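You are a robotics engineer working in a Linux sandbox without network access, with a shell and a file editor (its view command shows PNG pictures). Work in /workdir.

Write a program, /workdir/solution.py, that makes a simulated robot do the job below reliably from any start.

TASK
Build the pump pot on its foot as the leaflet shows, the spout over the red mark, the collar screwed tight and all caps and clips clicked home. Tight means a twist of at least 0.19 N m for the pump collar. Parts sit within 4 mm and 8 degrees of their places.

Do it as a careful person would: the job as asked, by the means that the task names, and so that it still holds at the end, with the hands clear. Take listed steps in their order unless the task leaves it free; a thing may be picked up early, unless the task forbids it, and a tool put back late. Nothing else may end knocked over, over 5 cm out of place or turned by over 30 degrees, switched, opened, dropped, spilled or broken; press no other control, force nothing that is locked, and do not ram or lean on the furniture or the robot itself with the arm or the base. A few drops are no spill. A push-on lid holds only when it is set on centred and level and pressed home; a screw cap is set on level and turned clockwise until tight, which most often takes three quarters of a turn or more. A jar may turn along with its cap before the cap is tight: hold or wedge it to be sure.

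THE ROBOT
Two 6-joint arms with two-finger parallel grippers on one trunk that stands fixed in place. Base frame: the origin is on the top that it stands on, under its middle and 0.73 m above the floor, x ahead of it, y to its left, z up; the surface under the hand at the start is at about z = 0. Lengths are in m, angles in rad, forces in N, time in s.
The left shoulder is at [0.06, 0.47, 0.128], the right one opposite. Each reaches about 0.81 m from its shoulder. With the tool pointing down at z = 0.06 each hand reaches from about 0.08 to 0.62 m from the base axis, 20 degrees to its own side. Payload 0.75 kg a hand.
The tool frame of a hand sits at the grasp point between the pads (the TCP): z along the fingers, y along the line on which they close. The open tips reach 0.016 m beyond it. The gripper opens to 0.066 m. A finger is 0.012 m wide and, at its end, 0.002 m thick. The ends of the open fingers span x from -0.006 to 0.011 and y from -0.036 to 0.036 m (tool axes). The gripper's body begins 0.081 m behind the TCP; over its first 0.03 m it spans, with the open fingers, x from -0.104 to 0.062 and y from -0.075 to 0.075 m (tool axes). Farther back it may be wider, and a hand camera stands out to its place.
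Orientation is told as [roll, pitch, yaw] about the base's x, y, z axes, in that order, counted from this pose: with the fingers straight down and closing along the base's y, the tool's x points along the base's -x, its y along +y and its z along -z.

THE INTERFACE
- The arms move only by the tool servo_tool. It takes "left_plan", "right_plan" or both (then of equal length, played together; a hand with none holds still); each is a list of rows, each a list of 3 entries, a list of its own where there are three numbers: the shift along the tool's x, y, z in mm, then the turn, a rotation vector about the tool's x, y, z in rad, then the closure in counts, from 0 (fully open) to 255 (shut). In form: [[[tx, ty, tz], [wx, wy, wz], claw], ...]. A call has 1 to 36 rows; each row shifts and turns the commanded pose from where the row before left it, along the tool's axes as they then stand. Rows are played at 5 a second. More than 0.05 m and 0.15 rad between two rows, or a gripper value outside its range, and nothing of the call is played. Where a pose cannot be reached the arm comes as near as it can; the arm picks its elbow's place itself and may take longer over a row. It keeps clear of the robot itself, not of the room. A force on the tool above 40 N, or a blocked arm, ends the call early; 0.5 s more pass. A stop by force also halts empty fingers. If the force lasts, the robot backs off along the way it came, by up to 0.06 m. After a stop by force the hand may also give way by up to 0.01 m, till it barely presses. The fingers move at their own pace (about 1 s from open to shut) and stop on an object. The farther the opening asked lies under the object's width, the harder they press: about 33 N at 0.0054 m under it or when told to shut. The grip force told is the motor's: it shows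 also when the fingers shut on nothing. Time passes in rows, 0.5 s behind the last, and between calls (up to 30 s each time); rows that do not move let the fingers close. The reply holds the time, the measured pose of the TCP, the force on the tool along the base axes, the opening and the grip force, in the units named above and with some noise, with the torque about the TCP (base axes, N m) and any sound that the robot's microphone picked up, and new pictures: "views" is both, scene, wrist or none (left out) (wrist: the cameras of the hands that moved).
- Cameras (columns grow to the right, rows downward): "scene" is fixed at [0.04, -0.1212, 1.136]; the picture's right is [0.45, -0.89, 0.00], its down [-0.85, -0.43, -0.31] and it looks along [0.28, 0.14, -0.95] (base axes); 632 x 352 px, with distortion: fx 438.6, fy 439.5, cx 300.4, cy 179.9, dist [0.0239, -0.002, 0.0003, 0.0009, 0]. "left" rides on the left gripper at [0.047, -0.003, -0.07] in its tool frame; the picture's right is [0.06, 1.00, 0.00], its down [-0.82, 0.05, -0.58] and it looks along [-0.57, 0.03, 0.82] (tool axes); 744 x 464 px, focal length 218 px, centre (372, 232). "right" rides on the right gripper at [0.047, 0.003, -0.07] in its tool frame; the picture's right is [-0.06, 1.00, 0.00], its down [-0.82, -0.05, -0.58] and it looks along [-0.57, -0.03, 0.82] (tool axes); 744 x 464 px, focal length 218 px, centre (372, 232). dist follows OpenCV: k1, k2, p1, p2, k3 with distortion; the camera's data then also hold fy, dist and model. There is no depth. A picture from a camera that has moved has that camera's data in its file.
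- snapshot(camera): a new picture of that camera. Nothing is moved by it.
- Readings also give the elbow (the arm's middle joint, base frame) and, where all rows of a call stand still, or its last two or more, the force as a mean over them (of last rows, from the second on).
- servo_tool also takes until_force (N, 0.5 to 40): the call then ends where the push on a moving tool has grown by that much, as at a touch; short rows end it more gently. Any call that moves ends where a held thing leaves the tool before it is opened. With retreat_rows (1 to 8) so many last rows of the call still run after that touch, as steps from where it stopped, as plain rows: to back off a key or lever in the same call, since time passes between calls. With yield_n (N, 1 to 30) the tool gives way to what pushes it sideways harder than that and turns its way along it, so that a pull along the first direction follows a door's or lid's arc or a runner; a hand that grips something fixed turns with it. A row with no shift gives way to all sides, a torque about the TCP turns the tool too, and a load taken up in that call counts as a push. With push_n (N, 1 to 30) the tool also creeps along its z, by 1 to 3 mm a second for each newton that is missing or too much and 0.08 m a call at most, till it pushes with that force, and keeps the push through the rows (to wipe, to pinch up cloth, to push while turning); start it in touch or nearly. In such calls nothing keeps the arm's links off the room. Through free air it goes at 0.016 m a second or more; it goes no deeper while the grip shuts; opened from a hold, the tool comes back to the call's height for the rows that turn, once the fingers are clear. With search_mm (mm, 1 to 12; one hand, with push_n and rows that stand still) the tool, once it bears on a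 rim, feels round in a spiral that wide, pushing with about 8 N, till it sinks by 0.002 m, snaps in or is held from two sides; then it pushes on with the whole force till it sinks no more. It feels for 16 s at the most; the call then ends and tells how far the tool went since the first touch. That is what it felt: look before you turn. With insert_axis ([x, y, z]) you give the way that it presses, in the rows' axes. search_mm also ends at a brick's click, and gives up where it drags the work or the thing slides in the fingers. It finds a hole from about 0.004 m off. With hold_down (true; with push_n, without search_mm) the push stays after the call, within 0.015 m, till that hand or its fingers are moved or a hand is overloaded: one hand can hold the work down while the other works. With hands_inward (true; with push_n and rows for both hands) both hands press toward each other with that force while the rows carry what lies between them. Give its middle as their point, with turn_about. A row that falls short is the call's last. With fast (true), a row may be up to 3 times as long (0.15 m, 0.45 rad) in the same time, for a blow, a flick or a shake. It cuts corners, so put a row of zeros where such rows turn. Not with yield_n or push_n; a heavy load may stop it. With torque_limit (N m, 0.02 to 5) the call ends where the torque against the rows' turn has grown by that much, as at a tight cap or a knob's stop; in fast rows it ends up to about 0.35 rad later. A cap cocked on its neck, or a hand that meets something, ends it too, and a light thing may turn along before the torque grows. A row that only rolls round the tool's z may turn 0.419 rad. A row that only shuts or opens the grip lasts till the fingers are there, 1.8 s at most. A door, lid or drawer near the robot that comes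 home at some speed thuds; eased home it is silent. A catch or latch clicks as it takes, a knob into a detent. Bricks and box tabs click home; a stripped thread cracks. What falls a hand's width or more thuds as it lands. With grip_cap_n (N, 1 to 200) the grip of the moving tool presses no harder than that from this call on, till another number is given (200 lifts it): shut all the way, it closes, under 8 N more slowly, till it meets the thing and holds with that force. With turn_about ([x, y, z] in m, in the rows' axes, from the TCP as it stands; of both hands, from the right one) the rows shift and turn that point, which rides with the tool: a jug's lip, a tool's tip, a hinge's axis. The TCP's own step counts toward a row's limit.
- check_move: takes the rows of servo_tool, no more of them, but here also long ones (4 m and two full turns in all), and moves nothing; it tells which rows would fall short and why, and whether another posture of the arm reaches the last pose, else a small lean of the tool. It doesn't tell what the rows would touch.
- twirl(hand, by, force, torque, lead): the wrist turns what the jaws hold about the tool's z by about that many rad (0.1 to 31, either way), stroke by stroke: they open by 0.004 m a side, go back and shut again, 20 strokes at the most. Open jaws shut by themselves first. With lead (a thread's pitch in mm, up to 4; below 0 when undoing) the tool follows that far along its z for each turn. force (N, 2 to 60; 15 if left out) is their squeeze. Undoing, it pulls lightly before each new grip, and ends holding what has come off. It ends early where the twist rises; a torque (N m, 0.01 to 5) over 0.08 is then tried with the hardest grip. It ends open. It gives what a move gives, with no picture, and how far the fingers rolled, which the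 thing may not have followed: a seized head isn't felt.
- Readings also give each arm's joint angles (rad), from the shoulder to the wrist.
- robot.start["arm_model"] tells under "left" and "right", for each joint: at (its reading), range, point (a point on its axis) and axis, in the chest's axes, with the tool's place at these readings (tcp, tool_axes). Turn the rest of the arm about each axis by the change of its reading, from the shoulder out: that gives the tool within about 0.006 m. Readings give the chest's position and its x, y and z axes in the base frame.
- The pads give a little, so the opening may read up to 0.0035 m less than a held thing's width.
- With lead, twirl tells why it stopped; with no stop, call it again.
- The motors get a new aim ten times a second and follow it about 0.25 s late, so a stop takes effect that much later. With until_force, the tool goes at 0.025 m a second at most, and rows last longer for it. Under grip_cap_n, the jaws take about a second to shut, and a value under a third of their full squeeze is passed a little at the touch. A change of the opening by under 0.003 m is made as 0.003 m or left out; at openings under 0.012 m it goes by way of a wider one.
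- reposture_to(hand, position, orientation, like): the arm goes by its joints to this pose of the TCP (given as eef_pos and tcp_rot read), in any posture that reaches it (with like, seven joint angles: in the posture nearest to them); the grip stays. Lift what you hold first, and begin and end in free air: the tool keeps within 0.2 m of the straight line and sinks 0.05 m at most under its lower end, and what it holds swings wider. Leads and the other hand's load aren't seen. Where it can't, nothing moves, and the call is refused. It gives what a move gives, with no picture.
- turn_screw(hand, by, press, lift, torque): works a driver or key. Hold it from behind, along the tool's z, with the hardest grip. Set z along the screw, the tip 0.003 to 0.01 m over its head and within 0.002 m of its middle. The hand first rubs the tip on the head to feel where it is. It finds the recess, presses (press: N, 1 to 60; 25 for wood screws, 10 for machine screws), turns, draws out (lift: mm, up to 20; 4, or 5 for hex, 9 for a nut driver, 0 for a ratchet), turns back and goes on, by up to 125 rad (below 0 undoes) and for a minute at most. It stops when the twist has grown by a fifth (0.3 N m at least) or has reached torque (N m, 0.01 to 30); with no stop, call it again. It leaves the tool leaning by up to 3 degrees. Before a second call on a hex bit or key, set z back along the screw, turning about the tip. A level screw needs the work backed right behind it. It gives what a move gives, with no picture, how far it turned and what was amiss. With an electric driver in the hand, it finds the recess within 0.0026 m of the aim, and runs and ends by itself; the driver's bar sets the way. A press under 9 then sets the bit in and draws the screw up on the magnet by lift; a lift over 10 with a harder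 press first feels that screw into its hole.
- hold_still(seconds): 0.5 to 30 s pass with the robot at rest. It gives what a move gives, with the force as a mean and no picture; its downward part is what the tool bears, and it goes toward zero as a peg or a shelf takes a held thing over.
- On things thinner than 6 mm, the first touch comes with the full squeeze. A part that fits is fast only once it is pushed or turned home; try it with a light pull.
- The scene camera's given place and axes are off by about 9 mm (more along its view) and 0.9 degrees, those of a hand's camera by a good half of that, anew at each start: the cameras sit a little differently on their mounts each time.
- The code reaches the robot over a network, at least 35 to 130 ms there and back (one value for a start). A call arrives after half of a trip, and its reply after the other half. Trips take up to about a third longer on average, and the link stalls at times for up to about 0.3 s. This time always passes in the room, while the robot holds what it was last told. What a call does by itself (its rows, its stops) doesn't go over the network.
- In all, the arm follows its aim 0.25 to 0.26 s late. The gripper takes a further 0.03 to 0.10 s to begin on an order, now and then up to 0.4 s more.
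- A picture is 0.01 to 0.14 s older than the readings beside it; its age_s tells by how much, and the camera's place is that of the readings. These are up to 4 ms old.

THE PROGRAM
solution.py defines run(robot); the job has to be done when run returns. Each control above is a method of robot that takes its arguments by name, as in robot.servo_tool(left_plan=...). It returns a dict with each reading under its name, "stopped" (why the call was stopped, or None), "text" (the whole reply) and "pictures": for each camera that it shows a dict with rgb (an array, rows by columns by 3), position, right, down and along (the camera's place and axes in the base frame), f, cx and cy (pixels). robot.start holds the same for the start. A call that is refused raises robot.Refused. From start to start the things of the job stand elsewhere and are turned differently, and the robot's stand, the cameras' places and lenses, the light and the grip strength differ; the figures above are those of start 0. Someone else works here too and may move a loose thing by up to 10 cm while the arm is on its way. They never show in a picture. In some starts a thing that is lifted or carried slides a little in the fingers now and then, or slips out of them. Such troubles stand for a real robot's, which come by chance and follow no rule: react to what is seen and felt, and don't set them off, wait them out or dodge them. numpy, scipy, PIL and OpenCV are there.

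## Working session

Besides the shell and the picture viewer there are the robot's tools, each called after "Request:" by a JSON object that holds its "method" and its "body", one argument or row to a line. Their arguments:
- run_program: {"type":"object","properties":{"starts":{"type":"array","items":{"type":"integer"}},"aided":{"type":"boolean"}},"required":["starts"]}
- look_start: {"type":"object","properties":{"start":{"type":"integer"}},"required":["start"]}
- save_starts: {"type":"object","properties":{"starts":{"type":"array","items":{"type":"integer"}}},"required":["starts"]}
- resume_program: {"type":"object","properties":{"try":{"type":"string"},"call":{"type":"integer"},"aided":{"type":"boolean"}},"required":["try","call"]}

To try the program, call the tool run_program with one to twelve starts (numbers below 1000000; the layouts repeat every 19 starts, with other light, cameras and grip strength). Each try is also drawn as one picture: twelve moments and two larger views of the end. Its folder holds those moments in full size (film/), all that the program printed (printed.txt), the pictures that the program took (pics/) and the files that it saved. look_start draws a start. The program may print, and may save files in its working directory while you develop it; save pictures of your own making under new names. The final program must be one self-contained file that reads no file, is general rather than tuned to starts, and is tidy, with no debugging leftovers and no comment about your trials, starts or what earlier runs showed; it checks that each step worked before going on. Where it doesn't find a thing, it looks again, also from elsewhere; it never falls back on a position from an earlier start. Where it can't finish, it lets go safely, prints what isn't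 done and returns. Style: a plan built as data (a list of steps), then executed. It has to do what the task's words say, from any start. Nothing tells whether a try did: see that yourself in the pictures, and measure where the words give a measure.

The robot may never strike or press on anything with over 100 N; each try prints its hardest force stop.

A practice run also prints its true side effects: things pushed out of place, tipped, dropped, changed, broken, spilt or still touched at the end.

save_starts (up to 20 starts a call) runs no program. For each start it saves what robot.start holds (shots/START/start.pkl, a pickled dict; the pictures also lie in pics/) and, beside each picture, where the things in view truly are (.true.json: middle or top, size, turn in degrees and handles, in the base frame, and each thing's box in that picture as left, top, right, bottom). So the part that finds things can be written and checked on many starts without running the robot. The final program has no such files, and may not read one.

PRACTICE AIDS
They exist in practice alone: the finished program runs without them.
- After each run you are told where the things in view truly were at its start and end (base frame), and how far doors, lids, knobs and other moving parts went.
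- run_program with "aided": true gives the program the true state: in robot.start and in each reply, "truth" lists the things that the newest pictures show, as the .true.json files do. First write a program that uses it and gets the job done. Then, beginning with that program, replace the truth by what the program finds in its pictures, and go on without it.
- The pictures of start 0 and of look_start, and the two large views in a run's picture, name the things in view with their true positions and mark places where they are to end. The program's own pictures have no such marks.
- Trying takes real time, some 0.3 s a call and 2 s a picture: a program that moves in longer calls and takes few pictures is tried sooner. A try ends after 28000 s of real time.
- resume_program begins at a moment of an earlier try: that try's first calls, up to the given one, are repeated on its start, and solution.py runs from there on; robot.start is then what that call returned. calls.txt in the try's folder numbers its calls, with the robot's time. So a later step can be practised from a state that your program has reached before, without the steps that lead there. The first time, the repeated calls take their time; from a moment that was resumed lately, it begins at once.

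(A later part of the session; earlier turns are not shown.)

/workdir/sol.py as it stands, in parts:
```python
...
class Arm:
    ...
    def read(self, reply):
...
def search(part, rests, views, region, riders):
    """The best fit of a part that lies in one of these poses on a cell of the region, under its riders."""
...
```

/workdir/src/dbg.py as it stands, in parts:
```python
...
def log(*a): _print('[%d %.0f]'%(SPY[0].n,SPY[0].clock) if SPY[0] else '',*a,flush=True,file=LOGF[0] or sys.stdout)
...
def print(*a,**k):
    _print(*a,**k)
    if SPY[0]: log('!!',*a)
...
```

```bash
cd /workdir && for s in 36 45; do echo "--- $s"; cat runs/036_start$s/printed.txt; grep "===== " runs/036_start$s/log.txt | tail -2; done; a=$(grep "===== 9" runs/036_start45/log.txt | sed 's/\[//;s/ .*//'); ./lg 036_start45 $a $((a+130)) a | head -120
```

```text
--- 36
fit neck seal: the neck seal does not sit in its place
fit neck seal: the neck seal does not sit in its place
fit neck seal: the neck seal is nowhere to be seen
fit neck seal: the neck seal is nowhere to be seen
fit neck seal: the neck seal is nowhere to be seen
GAVE UP 9 fit neck seal
[426 569] ===== 8 fit trim band
[473 629] ===== 9 fit neck seal
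--- 45
fit neck seal: the neck seal does not sit in its place
fit neck seal: the neck seal does not sit in its place
fit neck seal: the neck seal is nowhere to be seen
fit neck seal: the neck seal is nowhere to be seen
fit neck seal: the neck seal is nowhere to be seen
GAVE UP 9 fit neck seal
[381 491] ===== 8 fit trim band
[428 552] ===== 9 fit neck seal
[428 552] check_home trim band m0.83 c0.86 n99 moved [0.1 0.8 -0. ]° [0.5 -0.4 -0.3]mm mid [336.1 197.1 51.7] tilt 0.8 true [337. 196. 52.] 0 -119.0
[428 552] == checkpoint 8 TRUE [337. 196. 52.]
[428 552] ===== 9 neck seal
[428 552] next_move neck seal right w3 cost 1.7 pitch 0 stop [282.6 35.7]
[434 569] approach neck seal m0.76 c0.96 n335 moved [-0.1 -0.4 -0. ]° [0.6 0.2 0.7]mm mid [132.3 -281.3 4.7] tilt 0.4 true [132. -281. 4.] 0 -40.0
[439 574] approach neck seal m0.73 c0.95 n351 moved [-0.1 -0.1 -0.1]° [0. -0.3 0.2]mm mid [132.3 -281.5 4.9] tilt 0.5 true [132. -281. 4.] 0 -40.0
[449 584] take neck seal hand m0.78 c0.95 n347 moved [-0.2 0.6 0.1]° [0.1 0.8 -1.4]mm mid [131. -283. 54.4] tilt 0.5 true [131. -283. 53.] 0 -40.0
[452 593] put_down neck seal hand m0.75 c0.89 n344 moved [-0.2 0.2 0. ]° [0. 0.1 -0.2]mm mid [281.3 35.3 38.9] tilt 1.2 true [282. 36. 38.] 1 59.0
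[455 596] at [-1.1 -0.9 0.5] 0.4° F [1.8 4.4 6.7] w6.2
[455 596] lower 3 [-1.1 -0.9 0.5] F [1.8 4.4 6.7]
[460 601] put_down neck seal m0.73 c0.94 n325 moved [0.1 0.1 -0. ]° [0.1 -0. 0.4]mm mid [281.8 34.8 4.4] tilt 0.2 true [282. 35. 4.] 0 59.0
[460 601] next_move neck seal left w3 cost 1.5 pitch 0 stop None
[466 614] approach neck seal m0.69 c0.95 n307 moved [-0.3 0.3 0.1]° [0.3 0.6 0.2]mm mid [282. 35.3 4.7] tilt 0.5 true [282. 35. 4.] 0 59.0
[472 619] approach neck seal m0.69 c0.95 n333 moved [-0. 0.1 -0. ]° [-0. 0. 0.1]mm mid [282. 35.3 4.7] tilt 0.5 true [282. 35. 4.] 0 59.0
[482 628] take neck seal hand m0.65 c0.90 n321 moved [0.1 -1.1 -0.5]° [0.8 -0.3 -0.9]mm mid [279.7 39.1 43.5] tilt 0.7 true [280. 39. 43.] 1 62.0
[485 633] sight neck seal hand m0.63 c0.90 n321 moved [0.4 0.1 -0. ]° [0. -0. -0.3]mm mid [332.9 195.8 198. ] tilt 0.7 true [333. 195. 197.] 1 85.0
[485 633] sight glass liner m0.75 c0.71 n252 moved [-0.4 -0.8 -0. ]° [3.4 -0.1 -0.7]mm mid [338.4 197.2 104.1] tilt 0.9 true [338. 197. 105.] 0 118.0
[492 640] at [-0.5 -0. 7.1] 0.3° F [-1.1 0.3 1. ] w5.0
[493 640] at [0.2 0.3 5.1] 0.3° F [-0.1 -1. 2.5] w5.0
[494 641] at [1.3 0.7 3.6] 0.4° F [0.6 -0.4 5.6] w5.0
[495 642] at [1.5 0.1 2.6] 0.3° F [1.6 -1.2 12.2] w5.0
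[495 642] lower 4 [1.5 0.1 2.6] F [1.6 -1.2 12.2]
[497 644] at [2.4 0.3 2.2] 0.3° F [4.1 -2.5 13.2] w5.0
[497 644] lower 4 [2.4 0.3 2.2] F [4.1 -2.5 13.2]
[502 649] check_home neck seal m0.44 c0.36 n189 moved [0.1 0.2 -0. ]° [-2.7 -3.3 -0.6]mm mid [336.7 193.4 154.4] tilt 0.2 true [342. 196. 169.] 31 83.0
[505 656] check_home neck seal m0.42 c0.44 n393 moved [0.1 0.4 -0. ]° [0.8 0.8 0.5]mm mid [340.2 197.5 155.5] tilt 0.4 true [342. 196. 169.] 31 83.0
[508 664] check_home neck seal m0.46 c0.35 n554 moved [0.1 0.2 -0. ]° [0.9 0.1 0.3]mm mid [340.3 196.8 155.3] tilt 0.2 true [342. 196. 169.] 31 83.0
[508 664] !! neck seal: the neck seal does not sit in its place
[508 664] next_move neck seal left w3 cost 2.1 pitch 15 stop None
[514 678] approach neck seal m0.79 c0.95 n280 moved [-0.1 -0.3 -0.1]° [0.1 -0.1 0.4]mm mid [341.8 196.4 169.4] tilt 30.4 true [342. 196. 169.] 31 83.0
[518 682] approach neck seal m0.77 c0.95 n303 moved [0. 0.1 -0.1]° [-0.2 0.1 0.1]mm mid [341.5 196.4 169.5] tilt 30.4 true [342. 196. 169.] 31 83.0
[528 692] take neck seal hand m0.69 c0.89 n319 moved [-0.2 1.2 0.2]° [-0.3 0.5 -0.4]mm mid [348.4 198.5 216.2] tilt 31.1 true [349. 198. 216.] 31 82.0
[531 700] sight neck seal hand m0.68 c0.90 n320 moved [0.4 -0.7 -0.1]° [-0. -0.1 -0.3]mm mid [338.9 196.8 196.7] tilt 1.0 true [340. 196. 196.] 1 84.0
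[531 700] sight glass liner m0.73 c0.82 n281 moved [0. 0.1 0. ]° [-1.9 0.7 -0.1]mm mid [337.5 197.4 104.7] tilt 0.1 true [338. 197. 105.] 0 117.0
[537 705] at [-0.8 -0.4 6.7] 0.1° F [1.3 0.3 1.4] w5.0
[538 706] at [-0.8 -0.2 5.5] 0.2° F [0.3 0.2 2.7] w5.0
[539 707] at [-0.7 -0.2 3.9] 0.1° F [0.6 0.1 2.1] w5.0
[540 708] at [-0.6 -0.3 2.4] 0.2° F [-0.9 -0.1 2.1] w5.0
[540 708] lower 4 [-0.6 -0.3 2.4] F [-0.9 -0.1 2.1]
[542 709] at [0.7 -0.1 0.9] 0.3° F [1.5 -0.2 6. ] w5.0
[543 710] at [1. -0.3 0.7] 0.4° F [0.9 -0.3 8.2] w5.0
[543 710] lower 4 [1. -0.3 0.7] F [0.9 -0.3 8.2]
[548 715] check_home neck seal m0.25 c0.19 n197 moved [-0.2 0.1 -0. ]° [1.4 -1.9 1.1]mm mid [338.8 195.5 156.1] tilt 0.2 true [333. 210. 223.] 6 85.0
[551 724] check_home neck seal m0.22 c0.09 n346 moved [0.2 -0.1 -0. ]° [1.3 -1.7 -1.4]mm mid [338.7 195.7 153.6] tilt 0.2 true [334. 211. 226.] 5 85.0
[554 731] check_home neck seal m0.22 c0.07 n517 moved [0.4 -0.4 0. ]° [1.3 -1.7 -0.9]mm mid [338.7 195.6 154.1] tilt 0.6 true [334. 211. 227.] 5 85.0
[554 731] !! neck seal: the neck seal does not sit in its place
```

```bash
cd /workdir && awk '{n=substr($1,2)+0; if(n>=496&&n<=548) print}' runs/036_start45/log.txt | grep "jaws\|>>"; sed -n 497,503p runs/036_start45/calls.txt;sed -n 543,549p runs/036_start45/calls.txt; python - <<'E'
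import cv2,numpy as np,glob
fs=sorted(glob.glob('runs/036_start45/fits/v05[0-5]*'));print(fs)
fs=[f for f in fs if any(k in f for k in('0502','0531','0548','0551'))]
ims=[cv2.imread(f)[...,::-1] for f in fs]
cv2.imwrite('v/a.png',np.vstack([np.hstack(ims[:2]),np.hstack(ims[2:4])]))
E
```

```text
[499 646] jaws left 13.2
[511 672] jaws left 19.0
[523 687] jaws left 5.2
[545 712] jaws left 12.7
497 643.7 s servo_tool
498 644.5 s servo_tool
499 645.7 s servo_tool
500 645.8 s check_move
501 648.4 s servo_tool
502 649.2 s servo_tool
503 650.2 s check_move
543 710.0 s servo_tool
544 710.9 s servo_tool
545 711.9 s servo_tool
546 712.0 s check_move
547 714.4 s servo_tool
548 715.1 s servo_tool
549 716.8 s check_move
['runs/036_start45/fits/v0502_83.png', 'runs/036_start45/fits/v0505_96.png', 'runs/036_start45/fits/v0508_109.png', 'runs/036_start45/fits/v0514_122.png', 'runs/036_start45/fits/v0518_123.png', 'runs/036_start45/fits/v0528_124.png', 'runs/036_start45/fits/v0531_126.png', 'runs/036_start45/fits/v0548_129.png', 'runs/036_start45/fits/v0551_142.png', 'runs/036_start45/fits/v0554_155.png']
```

View /workdir/v/a.png

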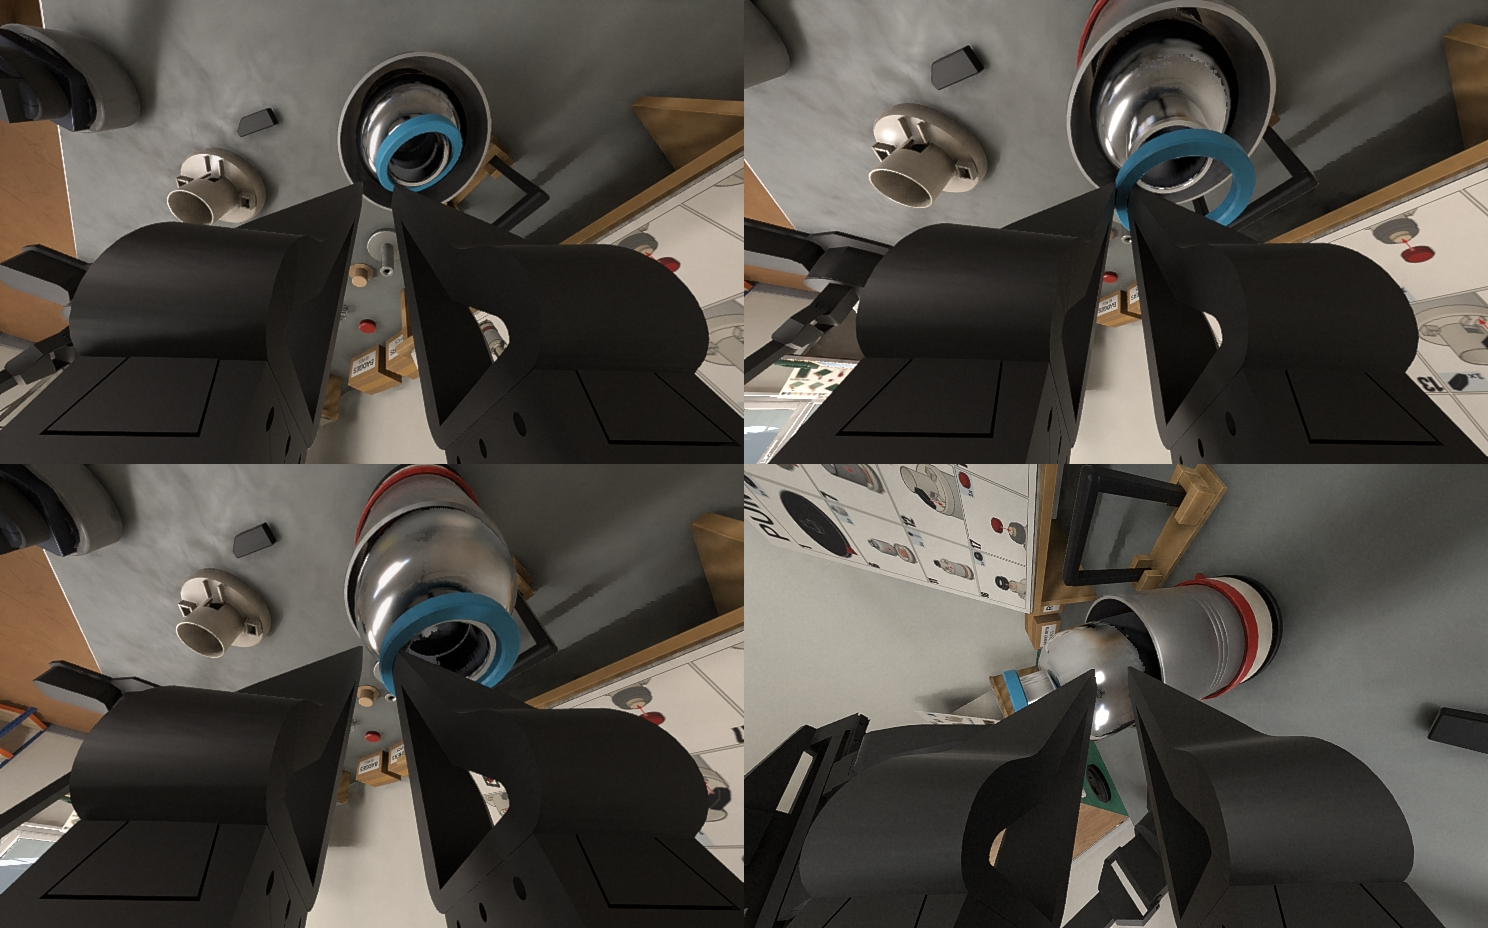

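```bash
cd /workdir && sed -n 17,30p runs/014_start1/log.txt | cut -c1-200; for r in 013 015 016 017; do echo "--- $r"; cat runs/${r}_start1/printed.txt | head -20| cut -c1-200; head -40 runs/${r}_start1/log.txt | cut -c1-170 | grep -v "   at "; ls runs/${r}_start1 runs/${r}_start1/fits runs/${r}_start1/pics 2>/dev/null | head -30 | tr '\n' ' '; done 2>&1 | head -150
```

```text
[276 353] == checkpoint 7
[276 353] next_move neck seal left w56 cost 1.8 pitch 15 stop None
[277 355] jaws left 65.9
[279 363] fit neck seal m0.74 n347 moved [ 0.1  0.3 -0. ]° [ 0.2  0.6 -0.3]mm mid [166.2 -96.4   3.7] tilt 0.3 true [166. -97.   4.] 0 -69.0
[283 367] settle [ 0.5 -0.1 -2. ] 0.2°
[286 370] settle [0.6 0.2 0.4] 0.2°
[287 372] jaws left 43.7
[289 374] fit neck seal m0.08 n458 moved [-0.3 -2.6  0. ]° [ 0.1 -0.1 -0.3]mm mid [166.8 -97.6  41.5] tilt 2.4 true [166. -99.   4.] 0 -70.0
[291 380] fit neck seal m0.27 n447 moved [ 1.   2.  -0.1]° [-0.6 -0.1  0.2]mm mid [320.9  69.5 194.1] tilt 1.4 true [166. -99.   4.] 0 -70.0
[300 388] settle [-0.   0.2  0.4] 0.4°
[301 389]    at [ 3.7  1.8 21.5] 1.0° F [-0.3  0.8  1.6] w52.5
[302 390]    at [ 0.5 -1.  18. ] 0.2° F [ 0.2 -0.6  1.8] w52.5
[303 390]    at [-0.1  1.4 15.7] 0.3° F [ 3.2 -5.1  2. ] w52.5
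[304 391]    at [-1.6 -1.  12.8] 0.8° F [0.4 0.1 3.1] w52.5
--- 013
Traceback (most recent call last):
  File "solution.py", line 1090, in run
    job.fit_part(step);save(job,k+1)
    ~~~~~~~~~~~~^^^^^^
  File "solution.py", line 997, in fit_part
    return self.set_down(hold.arm, goal, entry, let_go, step.press)
           ~~~~~~~~~~~~~^^^^^^^^^^^^^^^^^^^^^^^^^^^^^^^^^^^^^^^^^^^
  File "solution.py", line 973, in set_down
    goal = self.aim_at(arm, shift(z=let_go) @ goal, entry - let_go + 0.015)
  File "solution.py", line 952, in aim_at
    raise Trouble(f"the hand has no room to set the {name} down")
<run_path>.Trouble: the hand has no room to set the neck seal down
[171 226] next_move steel jacket left w3 cost 3.1 pitch 15 stop None
[172 227] jaws left 20.9
[175 237] fit steel jacket m0.62 n295 moved [ 0.2 -0.2 -1.5]° [ 1.5  0.4 -1.1]mm mid [410.5 377.4  52.9] tilt 90.3 true [409. 377.  54.] 90 125.0
[177 239] settle [0.4 0.1 1.5] 0.3°
[180 243] settle [-0.4  0.1  0.3] 0.2°
[181 244] jaws left 2.5
[183 247] fit steel jacket m0.49 n439 moved [ 0.3  0.8 -1.1]° [-1.4 -1.1  1.4]mm mid [413.  375.3  94.6] tilt 89.4 true [409. 375.  97.] 91 81.0
[186 257] fit steel jacket m0.56 n439 moved [-1.5  0.3 -0.2]° [ 0.1  0.  -1. ]mm mid [315.8  70.7 258.3] tilt 1.0 true [314.  70. 262.] 180 144.0
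[195 265] settle [-0.7  1.5  0.4] 0.4°
runs/013_start1: calls.txt ck_6.pkl ck_7.pkl film film.png fits log.txt pics printed.txt solution.py  runs/013_start1/fits: 0175_1_steeljacket.pkl 0175_1_steeljacket_0.jpg 0183_2_steeljacket.pkl 0183_2_steeljacket_0.jpg 0186_3_steeljacket.pkl 0186_3_steeljacket_0.jpg 0236_4_steeljacket.pkl 0236_4_steeljacket_0.jpg 0239_5_trimband.pkl 0239_5_trimband_0.jpg 0256_6_trimband.pkl 0256_6_trimband_0.jpg 0259_7_trimband.pkl 0259_7_trimband_0.jpg 0274_8_trimband.pkl 0274_8_trimband_0.jpg 0277_9_neckseal.pkl --- 015
runs/015_start1: OUT.pkl calls.txt film film.png log.txt pics printed.txt solution.py  runs/015_start1/pics: 000_left.json 000_left.png 000_right.json 000_right.png 000_scene.json 000_scene.png --- 016
runs/016_start1: OUT.pkl calls.txt film film.png log.txt pics printed.txt solution.py  runs/016_start1/pics: 000_left.json 000_left.png 000_right.json 000_right.png 000_scene.json 000_scene.png --- 017
[7 21] settle [ 0.8 -0.4 -0.1] 0.3°
[53 73] settle [ 0.4 -0.2  1.7] 0.3°
[97 128] settle [ 0.  -0.4 -0.5] 0.2°
[143 182] settle [-0.4 -0.5 -0.4] 0.4°
[189 234] settle [-2.3  1.  -0.8] 0.4°
[235 286] settle [-2.1 -2.2 -2.6] 0.4°
[281 340] settle [-0.7 -0.6 -0.4] 0.3°
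[327 395] settle [-0.7 -1.5  1. ] 0.3°
[374 449] settle [ 0.3 -0.7  0.6] 0.5°
[420 501] settle [-0.2 -1.3  1.1] 0.4°
runs/017_start1: OUT.pkl calls.txt film film.png log.txt pics printed.txt solution.py  runs/017_start1/pics: 000_left.json 000_left.png 000_right.json 000_right.png 000_scene.json 000_scene.png 
```

```bash
cd /workdir && sed -n 30,50p runs/014_start1/log.txt | cut -c1-200; ls runs/014_start1/fits | grep seal; grep -n "dent\|squeeze" runs/014_start1/solution.py | head; python - <<'E'
import cv2,numpy as np,glob
fs=sorted(glob.glob('runs/014_start1/fits/*seal*.jpg'))
ims=[cv2.resize(cv2.imread(f),(380,380)) for f in fs]
cv2.imwrite('v/a.png',np.hstack(ims))
E
```

```text
[304 391]    at [-1.6 -1.  12.8] 0.8° F [0.4 0.1 3.1] w52.5
[305 392]    at [-0.8 -0.8  9.1] 0.1° F [ 0.1 -0.9  2.5] w52.5
[306 393]    at [-0.3  0.1  5.9] 0.2° F [-1.  -1.4  2.7] w52.5
[307 394]    at [3.5 2.4 2.1] 1.2° F [ 0.4 -1.4  1. ] w52.5
[308 395]    at [ 1.3  0.4 -1.2] 0.1° F [-0.1 -1.4  2.6] w52.5
[309 395]    at [ 0.5  0.1 -4.2] 0.3° F [ 0.9 -1.2  4.3] w52.5
[310 396]    at [ 1.3 -1.8 -4. ] 0.9° F [ 1.4 -2.9 13.1] w52.6
[311 397]    at [-0.7 -1.7 -4.4] 0.5° F [ 0.7 -2.  12.2] w52.5
[312 398]    at [ 0.7  0.2 -4.1] 0.6° F [-2.7 -0.5 15.9] w52.8
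[312 398] lower [ 0.7  0.2 -4.1] F [-2.7 -0.5 15.9]
[314 399] jaws left 60.8
[316 402] fit neck seal m0.47 n214 moved [ 2.3  0.8 -0. ]° [ 1.3 -0.2 -1.1]mm mid [319.2  67.7 154.9] tilt 2.5 true [166. -99.   4.] 0 -70.0
[316 402] == checkpoint 8
[316 402] next_move shoulder right w56 cost 2.4 pitch 45 stop None
[318 410] jaws right 65.9
[320 418] fit shoulder m0.71 n768 moved [ 0.1 -0.1 -0.2]° [0.4 0.  0.1]mm mid [ 229.4 -375.    41.2] tilt 0.2 true [ 229. -375.   41.] 0 137.0
[322 420] settle [1.1 0.8 0.8] 0.8°
[326 424] settle [-0.1 -0.7 -0.3] 0.2°
[327 426] jaws right 56.1
[329 429] fit shoulder m0.62 n822 moved [ 0.1 -0.5 -0.3]° [0.1 0.2 0. ]mm mid [ 230.3 -373.8   82.7] tilt 1.4 true [ 230. -374.   83.] 1 137.0
[332 439] fit shoulder m0.65 n829 moved [-0.2  2.1  0.2]° [-1.  -0.1  1.7]mm mid [317.   68.5 225.6] tilt 2.1 true [317.  69. 226.] 3 -81.0
0279_5_neckseal.pkl
0279_5_neckseal_0.jpg
0289_6_neckseal.pkl
0289_6_neckseal_0.jpg
0291_7_neckseal.pkl
0291_7_neckseal_0.jpg
0316_8_neckseal.pkl
0316_8_neckseal_0.jpg
216:    dent: float = 1.0       # how far under its width the fingers are shut; little for what is soft
286:    "liner seat": Part(Shape([(9.7, 0), (29, 0), (29, 22.8), (9.7, 17.8)]), "orange", across(14, 58), dent=0.0035),
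291:    "neck seal": Part(Shape(hoop(22.4, 27.8, 8)), "blue", across(6.5, 55.6, 30), dent=0.003),
296:    "bellows": Part(BELLOWS, "white", across(23, 49), dent=0.003),
939:        arm.jaws(hold.width - part.dent)
```

View /workdir/v/a.png

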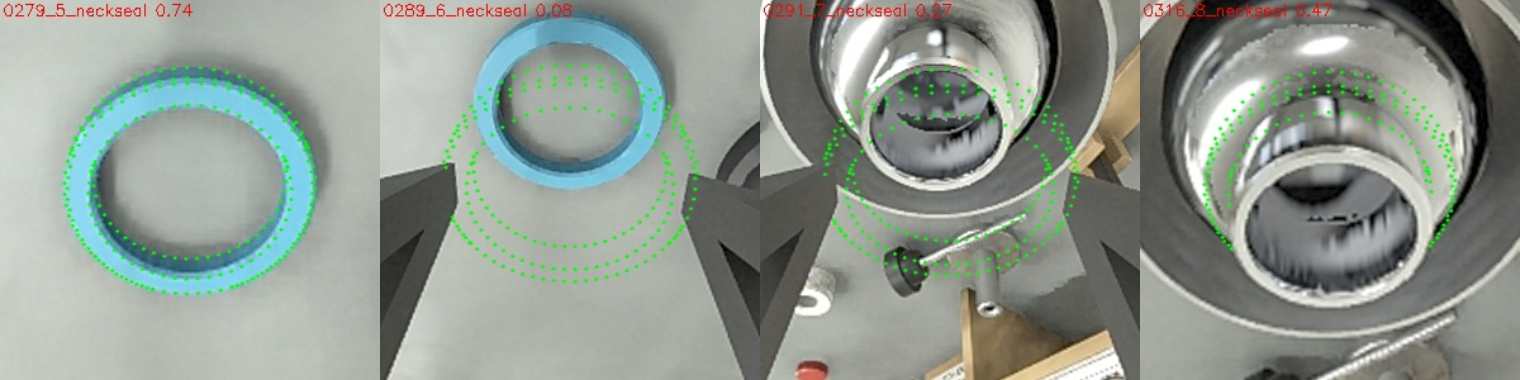

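```bash
cd /workdir && tail -8 runs/013_start1/log.txt | cut -c1-200; sed -n 930,945p runs/014_start1/solution.py; grep -n "def jaws" -A8 runs/014_start1/solution.py; python - <<'E'
import cv2,numpy as np,glob
fs=sorted(glob.glob('runs/013_start1/fits/*seal*.jpg'))
ims=[cv2.resize(cv2.imread(f),(480,480)) for f in fs]
cv2.imwrite('v/a.png',np.hstack(ims))
E
```

```text
[274 351] == checkpoint 7
[274 351] next_move neck seal left w55 cost 1.8 pitch 15 stop None
[275 353] jaws left 65.9
[277 359] fit neck seal m0.73 n343 moved [-0.   0.2 -0. ]° [-0.2  0.8  0.2]mm mid [165.8 -96.2   4.1] tilt 0.2 true [166. -97.   4.] 0 -69.0
[281 363] settle [ 1.1  0.3 -1.3] 0.3°
[285 367] settle [ 0.1  0.1 -1.1] 0.6°
[286 370] jaws left 34.2
[288 373] fit neck seal m0.25 n339 moved [ 0.2  1.3 -0.1]° [-0.6  0.1  1. ]mm mid [166.3 -99.2  43. ] tilt 1.1 true [166. -99.  44.] 0 -70.0
        found = self.locate(name, [self.look(arm)])
        if not part.keyed and part.spins > 2:
            scene.at[name] = scene.at[name] @ turn(Z, -yaw_of(inv(before) @ scene.at[name]))
        T = scene.at[name] @ hold.grasp
        arm.glide(T @ shift(z=-0.022))
        arm.settle(T @ shift(z=-0.022), within=0.0015)
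        arm.glide(T @ shift(z=-0.004), 0.25)
        arm.nudge(T @ shift(z=-0.002))
        arm.settle(T, within=0.0008)
        arm.jaws(hold.width - part.dent)
        scene.held[arm] = name, inv(scene.at.pop(name)) @ arm.tool()
        arm.glide(shift(z=0.04) @ T, 0.25)
        self.measure_hold(arm, self.look(arm))

    def aim_at(self, arm, goal, rise):
        """The tool pose that puts the held part at the goal, turned about its axis as suits the arm best."""
646:    def jaws(self, width):
647-        self.claw = int(np.clip(round(255 * (1 - width / FULL_OPEN)), 0, 255))
648-        self.play([self.aim])
649-
650-
651-# ---------------------------------------------------------------- where things are, and ways between them
652-
653-BACK_OFF = 0.055        # how far behind a grasp the hand comes in from and goes back to
654-MAST = Shape([(0, 0), (50, 0), (50, 50), (42, 62), (38, 105), (0, 105)],
```

View /workdir/v/a.png

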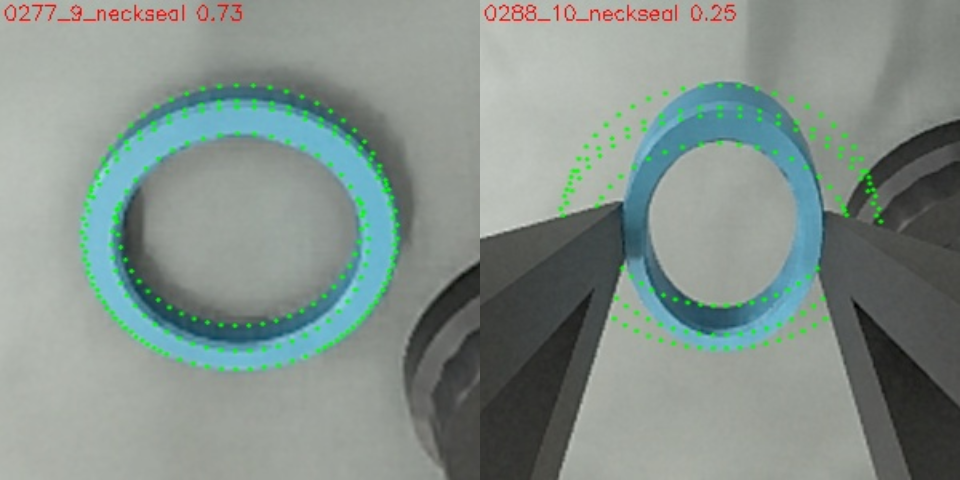

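```bash
cd /workdir && python - <<'E'
import cv2,numpy as np,glob
def L(k): return cv2.imread(glob.glob('runs/036_start45/fits/v%s*'%k)[0])[...,::-1]
def z(im,x,y,h=75): return cv2.resize((255*(im[max(y-h,0):y+h,x-h:x+h]/255.)**.6).astype('uint8'),(500,500),interpolation=cv2.INTER_CUBIC)
cv2.imwrite('v/a.png',np.vstack([np.hstack([z(L('0531'),425,185),z(L('0548'),430,180),z(L('0551'),270,220,60)]),np.hstack([cv2.resize(L('0554'),(802,500)),np.zeros((500,698,3),'uint8')])]))
E
```

```text
(no output)
```

View /workdir/v/a.png

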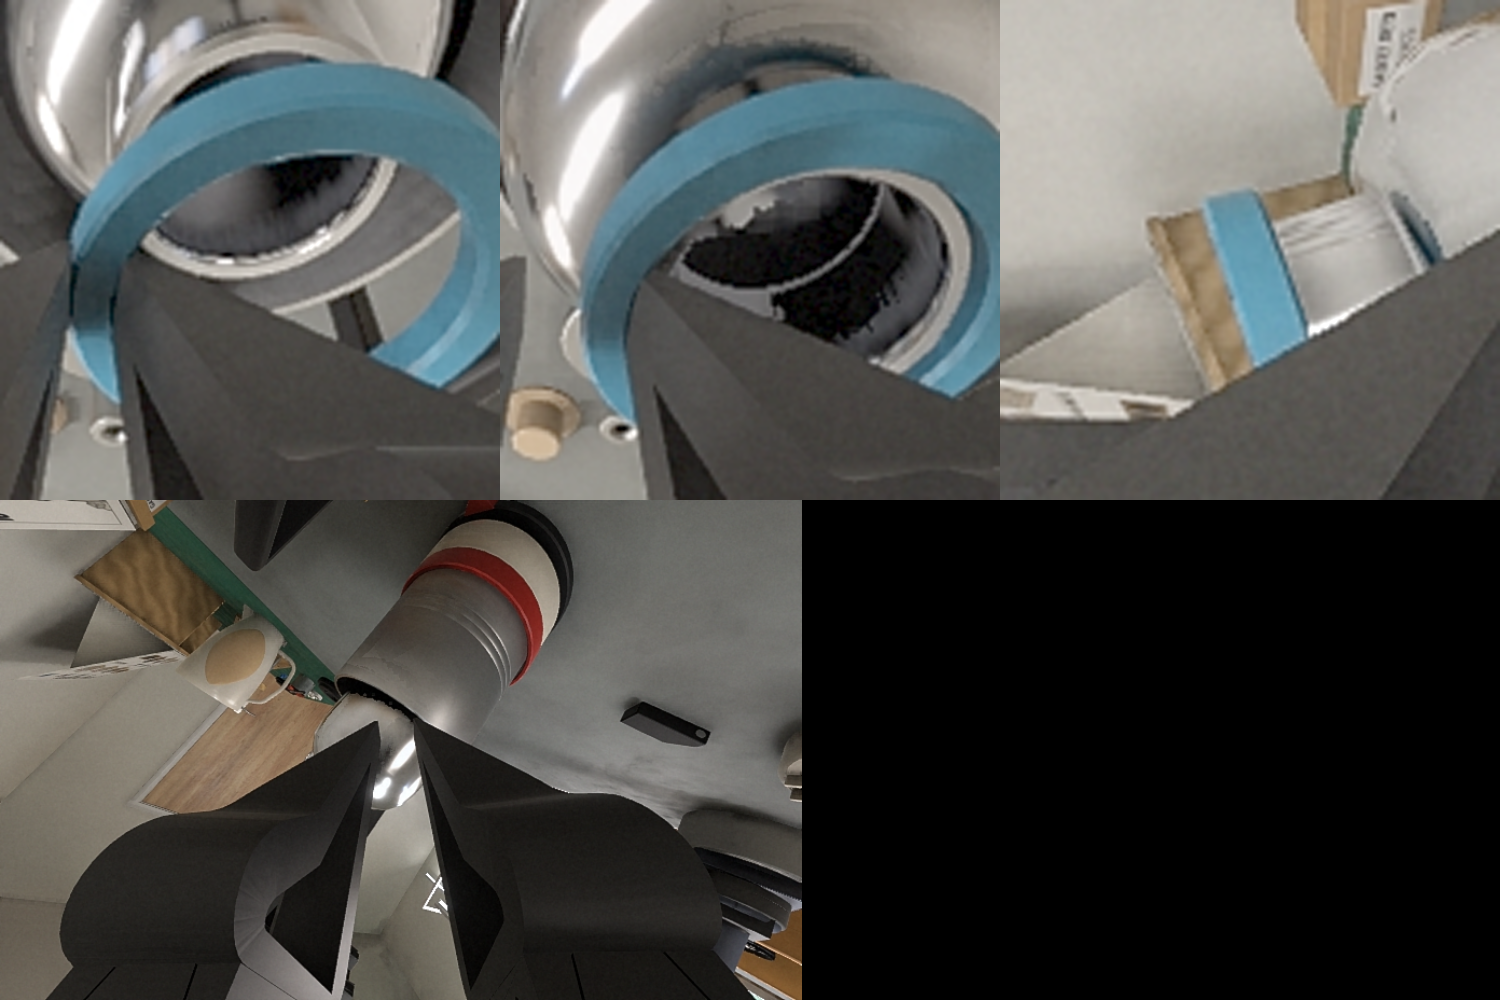

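```bash
cd /workdir && cat > t29.py <<'E'
import sys,glob,re
for run in sys.argv[2:]:
  for d in sorted(glob.glob('runs/%s_start*'%run)):
    L=open(d+'/log.txt').read().split('\n');on=False;out=[];tr=[];last=''
    for l in L:
        if '=====' in l: on=sys.argv[1] in l and 'fit' in l
        if not on: continue
        m=re.search(r'   at \[(.*?)\].*F \[(.*?)\]',l)
        if m: tr.append('%.1f:%.0f'%(float(m[1].split()[2]),float(m[2].split()[2])))
        m=re.search(r'\] lower (\d+) \[(.*?)\]',l)
        if m:
            if m[1]!='3': out.append(('E ' if m[1]=='7' else '')+' '.join(tr[-3:])+' (%.1f)'%((float(m[2].split()[0])**2+float(m[2].split()[1])**2)**.5))
            tr=[];last=''
        m=re.search(r'check_home.*true \[(.*?)\] (\d+)',l)
        if m and not last: last='=> z%s t%s'%(m[1].split()[2],m[2]);out.append(last)
        m=re.search(r'next_move .* pitch (\d+) stop None',l)
        if m: out.append('p'+m[1])
    print(d[5:],' | '.join(out))
E
python t29.py seal 035 036; python t29.py seal 031 032 | cut -c1-250
```

```text
035_start19 p15 | 6.1:2 5.6:2 2.2:2 (0.3) | 1.2:3 0.6:4 (1.2) | => z165. t9 | E 3.5:2 1.2:3 -0.3:1 (0.7) | => z154. t0
035_start21 p0 | 6.6:3 4.5:3 2.3:3 (1.2) |  (1.1) | => z166. t12 | E 6.6:2 1.9:2 -0.6:2 (0.6) | => z154. t0
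035_start22 p15 | 5.4:1 2.7:4 2.6:4 (0.4) |  (0.2) | => z154. t0
035_start25 p15 | 2.8:6 2.8:5 2.8:7 (0.9) | 2.9:6 2.7:10 (2.0) | => z154. t0
035_start26 p0 | 5.1:3 4.2:3 2.1:3 (0.8) | 1.2:1 1.0:3 -0.5:3 (0.5) | => z154. t0
035_start28 p0 | 5.0:3 3.6:1 2.5:3 (0.3) | 1.3:2 1.2:1 0.5:4 (0.6) | => z163. t11 | E 4.6:2 1.4:3 0.4:7 (0.4) | => z154. t0
035_start29 p15 | 7.4:3 4.5:3 1.7:3 (1.3) |  (1.5) | => z165. t12 | E 8.0:2 4.3:2 0.2:2 (0.2) | => z154. t0
035_start30 p15 | 4.3:3 3.2:2 1.1:3 (0.9) |  (0.9) | => z154. t0
035_start32 p0 | 3.1:3 3.0:2 1.1:2 (0.5) |  (1.0) | => z48. t98
035_start34 p0 | 4.0:2 3.7:2 1.5:2 (0.4) |  (0.9) | => z154. t0
035_start35 p15 | 6.2:2 3.5:6 2.0:7 (0.8) | 1.4:5 1.0:13 (1.9) | => z154. t0
035_start36 p0 | 3.1:3 3.1:2 2.1:3 (1.0) |  (1.4) | => z154. t0
036_start20 p15 | 5.2:2 4.5:5 1.7:6 (1.9) | 1.0:7 (1.6) | => z154. t0
036_start23 p15 | 8.4:2 4.5:4 2.0:4 (0.4) | 2.1:4 2.1:6 1.5:8 (1.7) | => z167. t13 | E 7.2:2 2.9:3 -0.2:2 (0.1) | => z154. t0
036_start24 
036_start27 p15 | 5.9:2 2.7:3 (1.5) |  (1.0) | => z165. t9 | E 1.4:3 1.3:3 0.1:3 (0.3) | => z154. t0
036_start31 p15 | 3.6:5 3.5:5 2.6:9 (1.4) | 2.1:4 2.3:11 (3.0) | => z154. t0
036_start32 p0 | 5.4:2 4.5:2 0.9:1 (0.7) |  (0.9) | => z154. t0
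036_start33 p15 | 4.8:2 3.1:4 1.9:4 (0.4) | 1.4:3 1.2:6 1.2:7 (1.5) | => z154. t0
036_start36 p0 | 7.2:2 2.9:2 0.8:3 (0.3) |  (0.5) | => z166. t12 | E 3.2:6 2.2:10 1.7:12 (1.1) | => z168. t21 | p15 | 4.3:3 4.0:3 2.1:2 (0.9) | 4.0:0 2.8:2 0.6:0 (1.6) | => z227. t7
036_start37 p15 | 3.8:3 2.9:3 2.1:0 (0.5) | 1.1:9 (1.7) | => z154. t0
036_start38 p15 | 3.7:2 3.6:3 1.6:2 (0.3) | 1.2:4 1.3:7 (0.9) | => z166. t13 | E 9.5:3 5.3:4 -0.1:3 (0.6) | => z154. t0
036_start45 p0 | 5.1:2 3.6:6 2.6:12 (1.5) | 2.2:13 (2.4) | => z169. t31 | p15 | 5.5:3 3.9:2 2.4:2 (0.7) | 0.9:6 0.7:8 (1.0) | => z223. t6
036_start53 p0 | 3.4:3 3.2:3 2.7:1 (0.1) |  (1.0) | => z167. t13 | E 5.9:11 5.5:8 5.0:16 (0.5) | => z167. t15 | E 5.9:10 5.3:9 4.9:11 (1.7) | => z166. t14 | E 5.6:3 2.0:3 -0.3:3 (0.7) | => z154. t0
031_start0 
031_start10 
031_start12 
031_start13 
031_start2 
031_start3 p15 | p15 | 1.3:3 1.2:4 1.1:9 (0.9) | => z166. t15 | E 5.7:3 2.5:3 -0.1:3 (0.1) | => z154. t0
031_start5 
031_start8 
032_start0 p15 | 4.8:3 2.1:4 1.9:12 (2.7) | => z154. t0
032_start1 p15 | 1.8:5 1.7:6 1.7:7 (0.9) | => z154. t0
032_start10 p15 | p15 | p15 | p15 | p15
032_start11 p15 | 0.8:3 0.1:2 (0.2) | => z169. t34
032_start12 p15 | 2.4:5 1.4:2 0.3:3 (1.5) | => z154. t0
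032_start13 p0 | 5.5:2 3.9:2 -0.0:2 (0.4) | => z154. t0
032_start14 p0 | 3.4:2 -0.3:2 (1.0) | => z154. t0
032_start2 p0 | 3.3:2 0.5:7 (0.5) | => z154. t0
032_start4 p15 | 3.3:-0 0.2:6 (0.9) | => z154. t0
032_start5 
032_start6 p15 | 4.6:3 2.4:11 2.3:12 (1.2) | => z169. t18 | E 1.0:7 0.8:7 0.9:14 (0.5) | => z169. t36
032_start8 p15 | 2.1:3 0.3:2 (1.3) | => z154. t0
```

```bash
cd /workdir && a=$(grep "===== 9" runs/036_start53/log.txt | sed 's/\[//;s/ .*//'); awk -v a=$a '{n=substr($1,2)+0; if(n>=a+28&&n<=a+125) print}' runs/036_start53/log.txt | grep -v "settle\|review" | sed -e 's/  */ /g' -e 's/\[ /[/g' | awk '{ if($3=="fit"&&$4=="check_home"){m=substr($7,2)*substr($8,2); if($1!=p&&b!=""){print b;b="";bm=0} p=$1; if(m>bm){bm=m;b=$0}} else {if(b!=""){print b;b="";bm=0}; print}}' | cut -c1-170 | head -90
```

```text
[487 690] fit sight neck seal hand m0.69 c0.91 n324 moved [-0.3 0.3 0.1]° [0.1 0. -0.3]mm mid [269.9 -43.8 198.4] tilt 0.6 true [270. -39. 197.] 1 77.0
[487 690] fit sight neck seal hand m0.69 c0.91 n324 moved [-0.4 0.3 0. ]° [0.1 0.1 -0.4]mm mid [269.9 -43.8 198.5] tilt 0.6 true [270. -39. 197.] 1 77.0
[487 690] fit sight glass liner m0.76 c0.75 n293 moved [-0.1 -0.3 0. ]° [1.5 -2.3 0.1]mm mid [273.5 -47.5 104.9] tilt 0.3 true [273. -43. 105.] 0 -47.0
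[494 696] at [-0.3 1.3 6.7] 0.1° F [0.9 0.2 2.5] w5.5
[495 697] at [0.5 0.8 3.4] 0.2° F [4.6 7.8 3.1] w5.5
[496 698] at [0.5 0.5 3.2] 0.4° F [3.1 7.2 2.8] w5.5
[497 699] at [0. 0.1 2.7] 0.3° F [2.7 7. 0.8] w5.5
[497 699] lower 4 [0. 0.1 2.7] F [2.7 7. 0.8]
[498 700] lower 4 [1. 0.3 0.4] F [3.2 7.7 2.6]
[500 701] jaws right 13.4
[503 705] fit check_home neck seal m0.84 c0.95 n279 moved [-8.1 9.2 0. ]° [0.2 0.3 12.9]mm mid [274. -47.3 167.9] tilt 12.3 true [274. -43. 167.] 13 77.0
[506 711] fit check_home neck seal m0.77 c0.96 n448 moved [-7.9 9. 0. ]° [0.3 0.6 3.8]mm mid [274.1 -47. 166.8] tilt 11.9 true [274. -43. 167.] 13 77.0
[509 720] fit check_home neck seal m0.76 c0.92 n610 moved [-8.2 8.9 -0. ]° [0.3 0.6 4. ]mm mid [274.1 -47. 167. ] tilt 12.1 true [274. -43. 167.] 13 77.0
[512 727] jaws right 0.0
[515 732] fit bring_fingers glass liner m0.69 c0.71 n184 moved [-0.4 -0.2 0. ]° [-0.6 -0.1 0.3]mm mid [273.2 -47.7 105.1] tilt 0.4 true [273. -43. 105.] 0 -47.0
[519 736] at [-0.4 0.4 25.4] 0.3° F [-0.7 0.5 2.3] w0.0
[520 737] at [0.5 -0.1 22.4] 0.2° F [0.4 0.3 2. ] w0.0
[521 738] at [0.6 0.1 21.2] 0.2° F [0. -0.5 2.4] w0.0
[522 739] at [0.7 0. 20.3] 0.2° F [1. 0.5 2.3] w0.0
[523 740] at [-0. 0.3 17.9] 0.2° F [0.5 -0.3 2.9] w0.0
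[524 741] at [-0.2 0.5 17.3] 0.3° F [1.2 0.9 4.2] w0.0
[525 742] at [-0.8 0.3 15. ] 0.4° F [0.3 0. 3.1] w0.0
[526 742] at [-0.4 -0.5 12.3] 0.3° F [0.5 -0.4 3. ] w0.0
[527 743] at [-0.3 -0.1 9.2] 0.3° F [0.8 0.1 2.2] w0.0
[528 744] at [-0. 0.4 7.3] 0.4° F [0.3 0. 4.3] w0.0
[529 745] at [-0. 0.1 6.7] 0.3° F [-0.7 0.7 7. ] w0.0
[530 746] at [0.3 0.4 5.9] 0.5° F [-0.4 0.6 11.3] w0.0
[531 747] at [0.2 0.2 5.5] 0.4° F [-0.6 -1. 7.8] w0.0
[532 748] at [0. 0.5 5. ] 0.5° F [0.4 -0.1 16. ] w0.0
[532 748] lower 7 [0. 0.5 5. ] F [0.4 -0.1 16. ]
[535 751] jaws right 39.9
[536 752] fit check_home neck seal m0.83 c0.95 n263 moved [10.1 -10.3 -0. ]° [-1.5 -0.5 13.3]mm mid [272.3 -48.1 168.3] tilt 14.4 true [273. -43. 167.] 15 81.0
[539 758] fit check_home neck seal m0.78 c0.96 n486 moved [10.7 -11.1 0. ]° [-0.4 0.2 3.9]mm mid [273.4 -47.4 166.9] tilt 15.4 true [273. -43. 167.] 15 81.0
[544 772] fit check_home neck seal m0.77 c0.97 n644 moved [-15.1 -11.3 -1.3]° [-0.4 1.9 -2.6]mm mid [273.4 -47.5 167. ] tilt 15.4 true [273. -43. 167.] 15 81.0
[547 779] jaws left 0.0
[552 789] fit bring_fingers glass liner m0.78 c0.76 n247 moved [-0.1 0.2 -0. ]° [0.2 2. 1.2]mm mid [273.9 -45.6 106. ] tilt 0.2 true [273. -43. 105.] 0 -47.0
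[562 799] at [-0.1 -1.1 28.9] 0.5° F [2.9 -6.9 1.2] w0.0
[563 799] at [0.1 -1.1 28.5] 0.6° F [3.7 -6.6 1.6] w0.0
[564 800] at [-0.2 -0.4 27.3] 0.4° F [3. -5.4 -0.6] w0.0
[565 801] at [-0.4 0. 26.9] 0.3° F [3.5 -6.1 1.1] w0.0
[566 802] at [-0.6 1.5 23.7] 0.2° F [-0.7 1.6 -0.1] w0.0
[567 803] at [-0.9 0.6 22.9] 0.4° F [-1.3 2.7 0.1] w0.0
[568 804] at [0.1 -0.3 22. ] 0.4° F [-1.1 2.1 2.1] w0.0
[569 805] at [0.5 -1. 21. ] 0.3° F [0.2 0.1 2.8] w0.0
[570 806] at [1.3 -1.2 19.4] 0.5° F [1.1 -1. 5.8] w0.0
[571 807] at [2.2 -1.9 18.9] 0.8° F [1.3 -2.3 9.4] w0.0
[572 808] at [1.3 -0.2 16.1] 0.4° F [0.7 -0.4 2.4] w0.0
[573 808] at [1.9 0.4 10.3] 0.3° F [1.2 -0.6 2.2] w0.0
[574 809] at [1.7 -1. 7.2] 0.3° F [4.4 -6.8 2.3] w0.0
[575 810] at [0.8 -0.7 7.4] 0.7° F [5. -5.7 4.4] w0.0
[576 811] at [0.6 -0.2 6.9] 0.5° F [1.1 0. 5.2] w0.0
[577 812] at [1.1 1.3 6.2] 0.3° F [0.4 1.8 5.8] w0.0
[578 813] at [1. 1.1 5.9] 0.3° F [2.8 -1.5 9.5] w0.0
[579 814] at [1.1 1. 5.3] 0.3° F [1.6 0.4 9. ] w0.0
[580 814] at [1.2 1.2 4.9] 0.2° F [1.1 0.4 10.6] w0.0
[580 814] lower 7 [1.2 1.2 4.9] F [1.1 0.4 10.6]
```

```bash
cd /workdir && cat > t30.py <<'E'
import sys,glob,re,numpy as np
R=[]
for run in ('031','032','035','036'):
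  for d in sorted(glob.glob('runs/%s_start*'%run)):
    L=open(d+'/log.txt').read().split('\n');on=False;ly=None;new=False
    for l in L:
        if '=====' in l: on='seal' in l
        if not on: continue
        m=re.search(r'glass liner .*true \[(.*?)\] (\d+) (\S+)',l)
        if m: ly=float(m[3])
        if '] lower' in l: new=True
        m=re.search(r'check_home neck.*true \[(.*?)\] (\d+) (\S+)',l)
        if m and new and ly is not None: new=False;R.append((d[5:],float(m[1].split()[2]),int(m[2]),(float(m[3])-ly)%360))
for r in R: print(r)
A=np.array([r[1:] for r in R if r[1]<168.5 and r[1]>150]);bad=A[:,0]>158
for n in range(4,33):
    z=np.exp(1j*np.radians(A[:,2])*n);print(n,'%.2f %.2f  %.2f'%(abs(z[bad].mean()),abs(z[~bad].mean()),abs(z[bad].mean()-z[~bad].mean())))
E
python t30.py
```

```text
('031_start3', 166.0, 15, 65.0)
('031_start3', 154.0, 0, 62.0)
('032_start0', 154.0, 0, 332.0)
('032_start1', 154.0, 0, 158.0)
('032_start11', 169.0, 34, 199.0)
('032_start12', 154.0, 0, 66.0)
('032_start13', 154.0, 0, 254.0)
('032_start14', 154.0, 0, 115.0)
('032_start2', 154.0, 0, 250.0)
('032_start4', 154.0, 0, 263.0)
('032_start6', 169.0, 18, 270.0)
('032_start6', 169.0, 36, 260.0)
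('032_start8', 154.0, 0, 358.0)
('035_start19', 165.0, 9, 323.0)
('035_start19', 154.0, 0, 323.0)
('035_start21', 166.0, 12, 230.0)
('035_start21', 154.0, 0, 229.0)
('035_start22', 154.0, 0, 61.0)
('035_start25', 154.0, 0, 258.0)
('035_start26', 154.0, 0, 173.0)
('035_start28', 163.0, 11, 26.0)
('035_start28', 154.0, 0, 26.0)
('035_start29', 165.0, 12, 81.0)
('035_start29', 154.0, 0, 82.0)
('035_start30', 154.0, 0, 191.0)
('035_start32', 48.0, 98, 205.0)
('035_start34', 154.0, 0, 115.0)
('035_start35', 154.0, 0, 156.0)
('035_start36', 154.0, 0, 43.0)
('036_start20', 154.0, 0, 139.0)
('036_start23', 167.0, 13, 321.0)
('036_start23', 154.0, 0, 321.0)
('036_start27', 165.0, 9, 2.0)
('036_start27', 154.0, 0, 4.0)
('036_start31', 154.0, 0, 62.0)
('036_start32', 154.0, 0, 297.0)
('036_start33', 154.0, 0, 77.0)
('036_start36', 166.0, 12, 72.0)
('036_start36', 168.0, 21, 68.0)
('036_start36', 227.0, 7, 64.0)
('036_start37', 154.0, 0, 288.0)
('036_start38', 166.0, 13, 316.0)
('036_start38', 154.0, 0, 315.0)
('036_start45', 169.0, 31, 325.0)
('036_start45', 223.0, 6, 328.0)
('036_start53', 167.0, 13, 124.0)
('036_start53', 167.0, 15, 128.0)
('036_start53', 166.0, 14, 124.0)
('036_start53', 154.0, 0, 124.0)
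4 0.36 0.23  0.29
5 0.10 0.07  0.15
6 0.57 0.24  0.35
7 0.64 0.21  0.55
8 0.17 0.14  0.25
9 0.43 0.08  0.35
10 0.18 0.24  0.30
11 0.50 0.33  0.18
12 0.06 0.12  0.17
13 0.38 0.16  0.45
14 0.22 0.09  0.30
15 0.30 0.12  0.41
16 0.25 0.14  0.24
17 0.49 0.19  0.31
18 0.43 0.19  0.48
19 0.11 0.37  0.43
20 0.34 0.30  0.50
21 0.09 0.10  0.07
22 0.09 0.23  0.14
23 0.08 0.24  0.20
24 0.41 0.12  0.30
25 0.23 0.12  0.26
26 0.33 0.07  0.39
27 0.38 0.08  0.44
28 0.19 0.17  0.08
29 0.15 0.19  0.04
30 0.11 0.06  0.12
31 0.22 0.23  0.27
32 0.26 0.15  0.23
```

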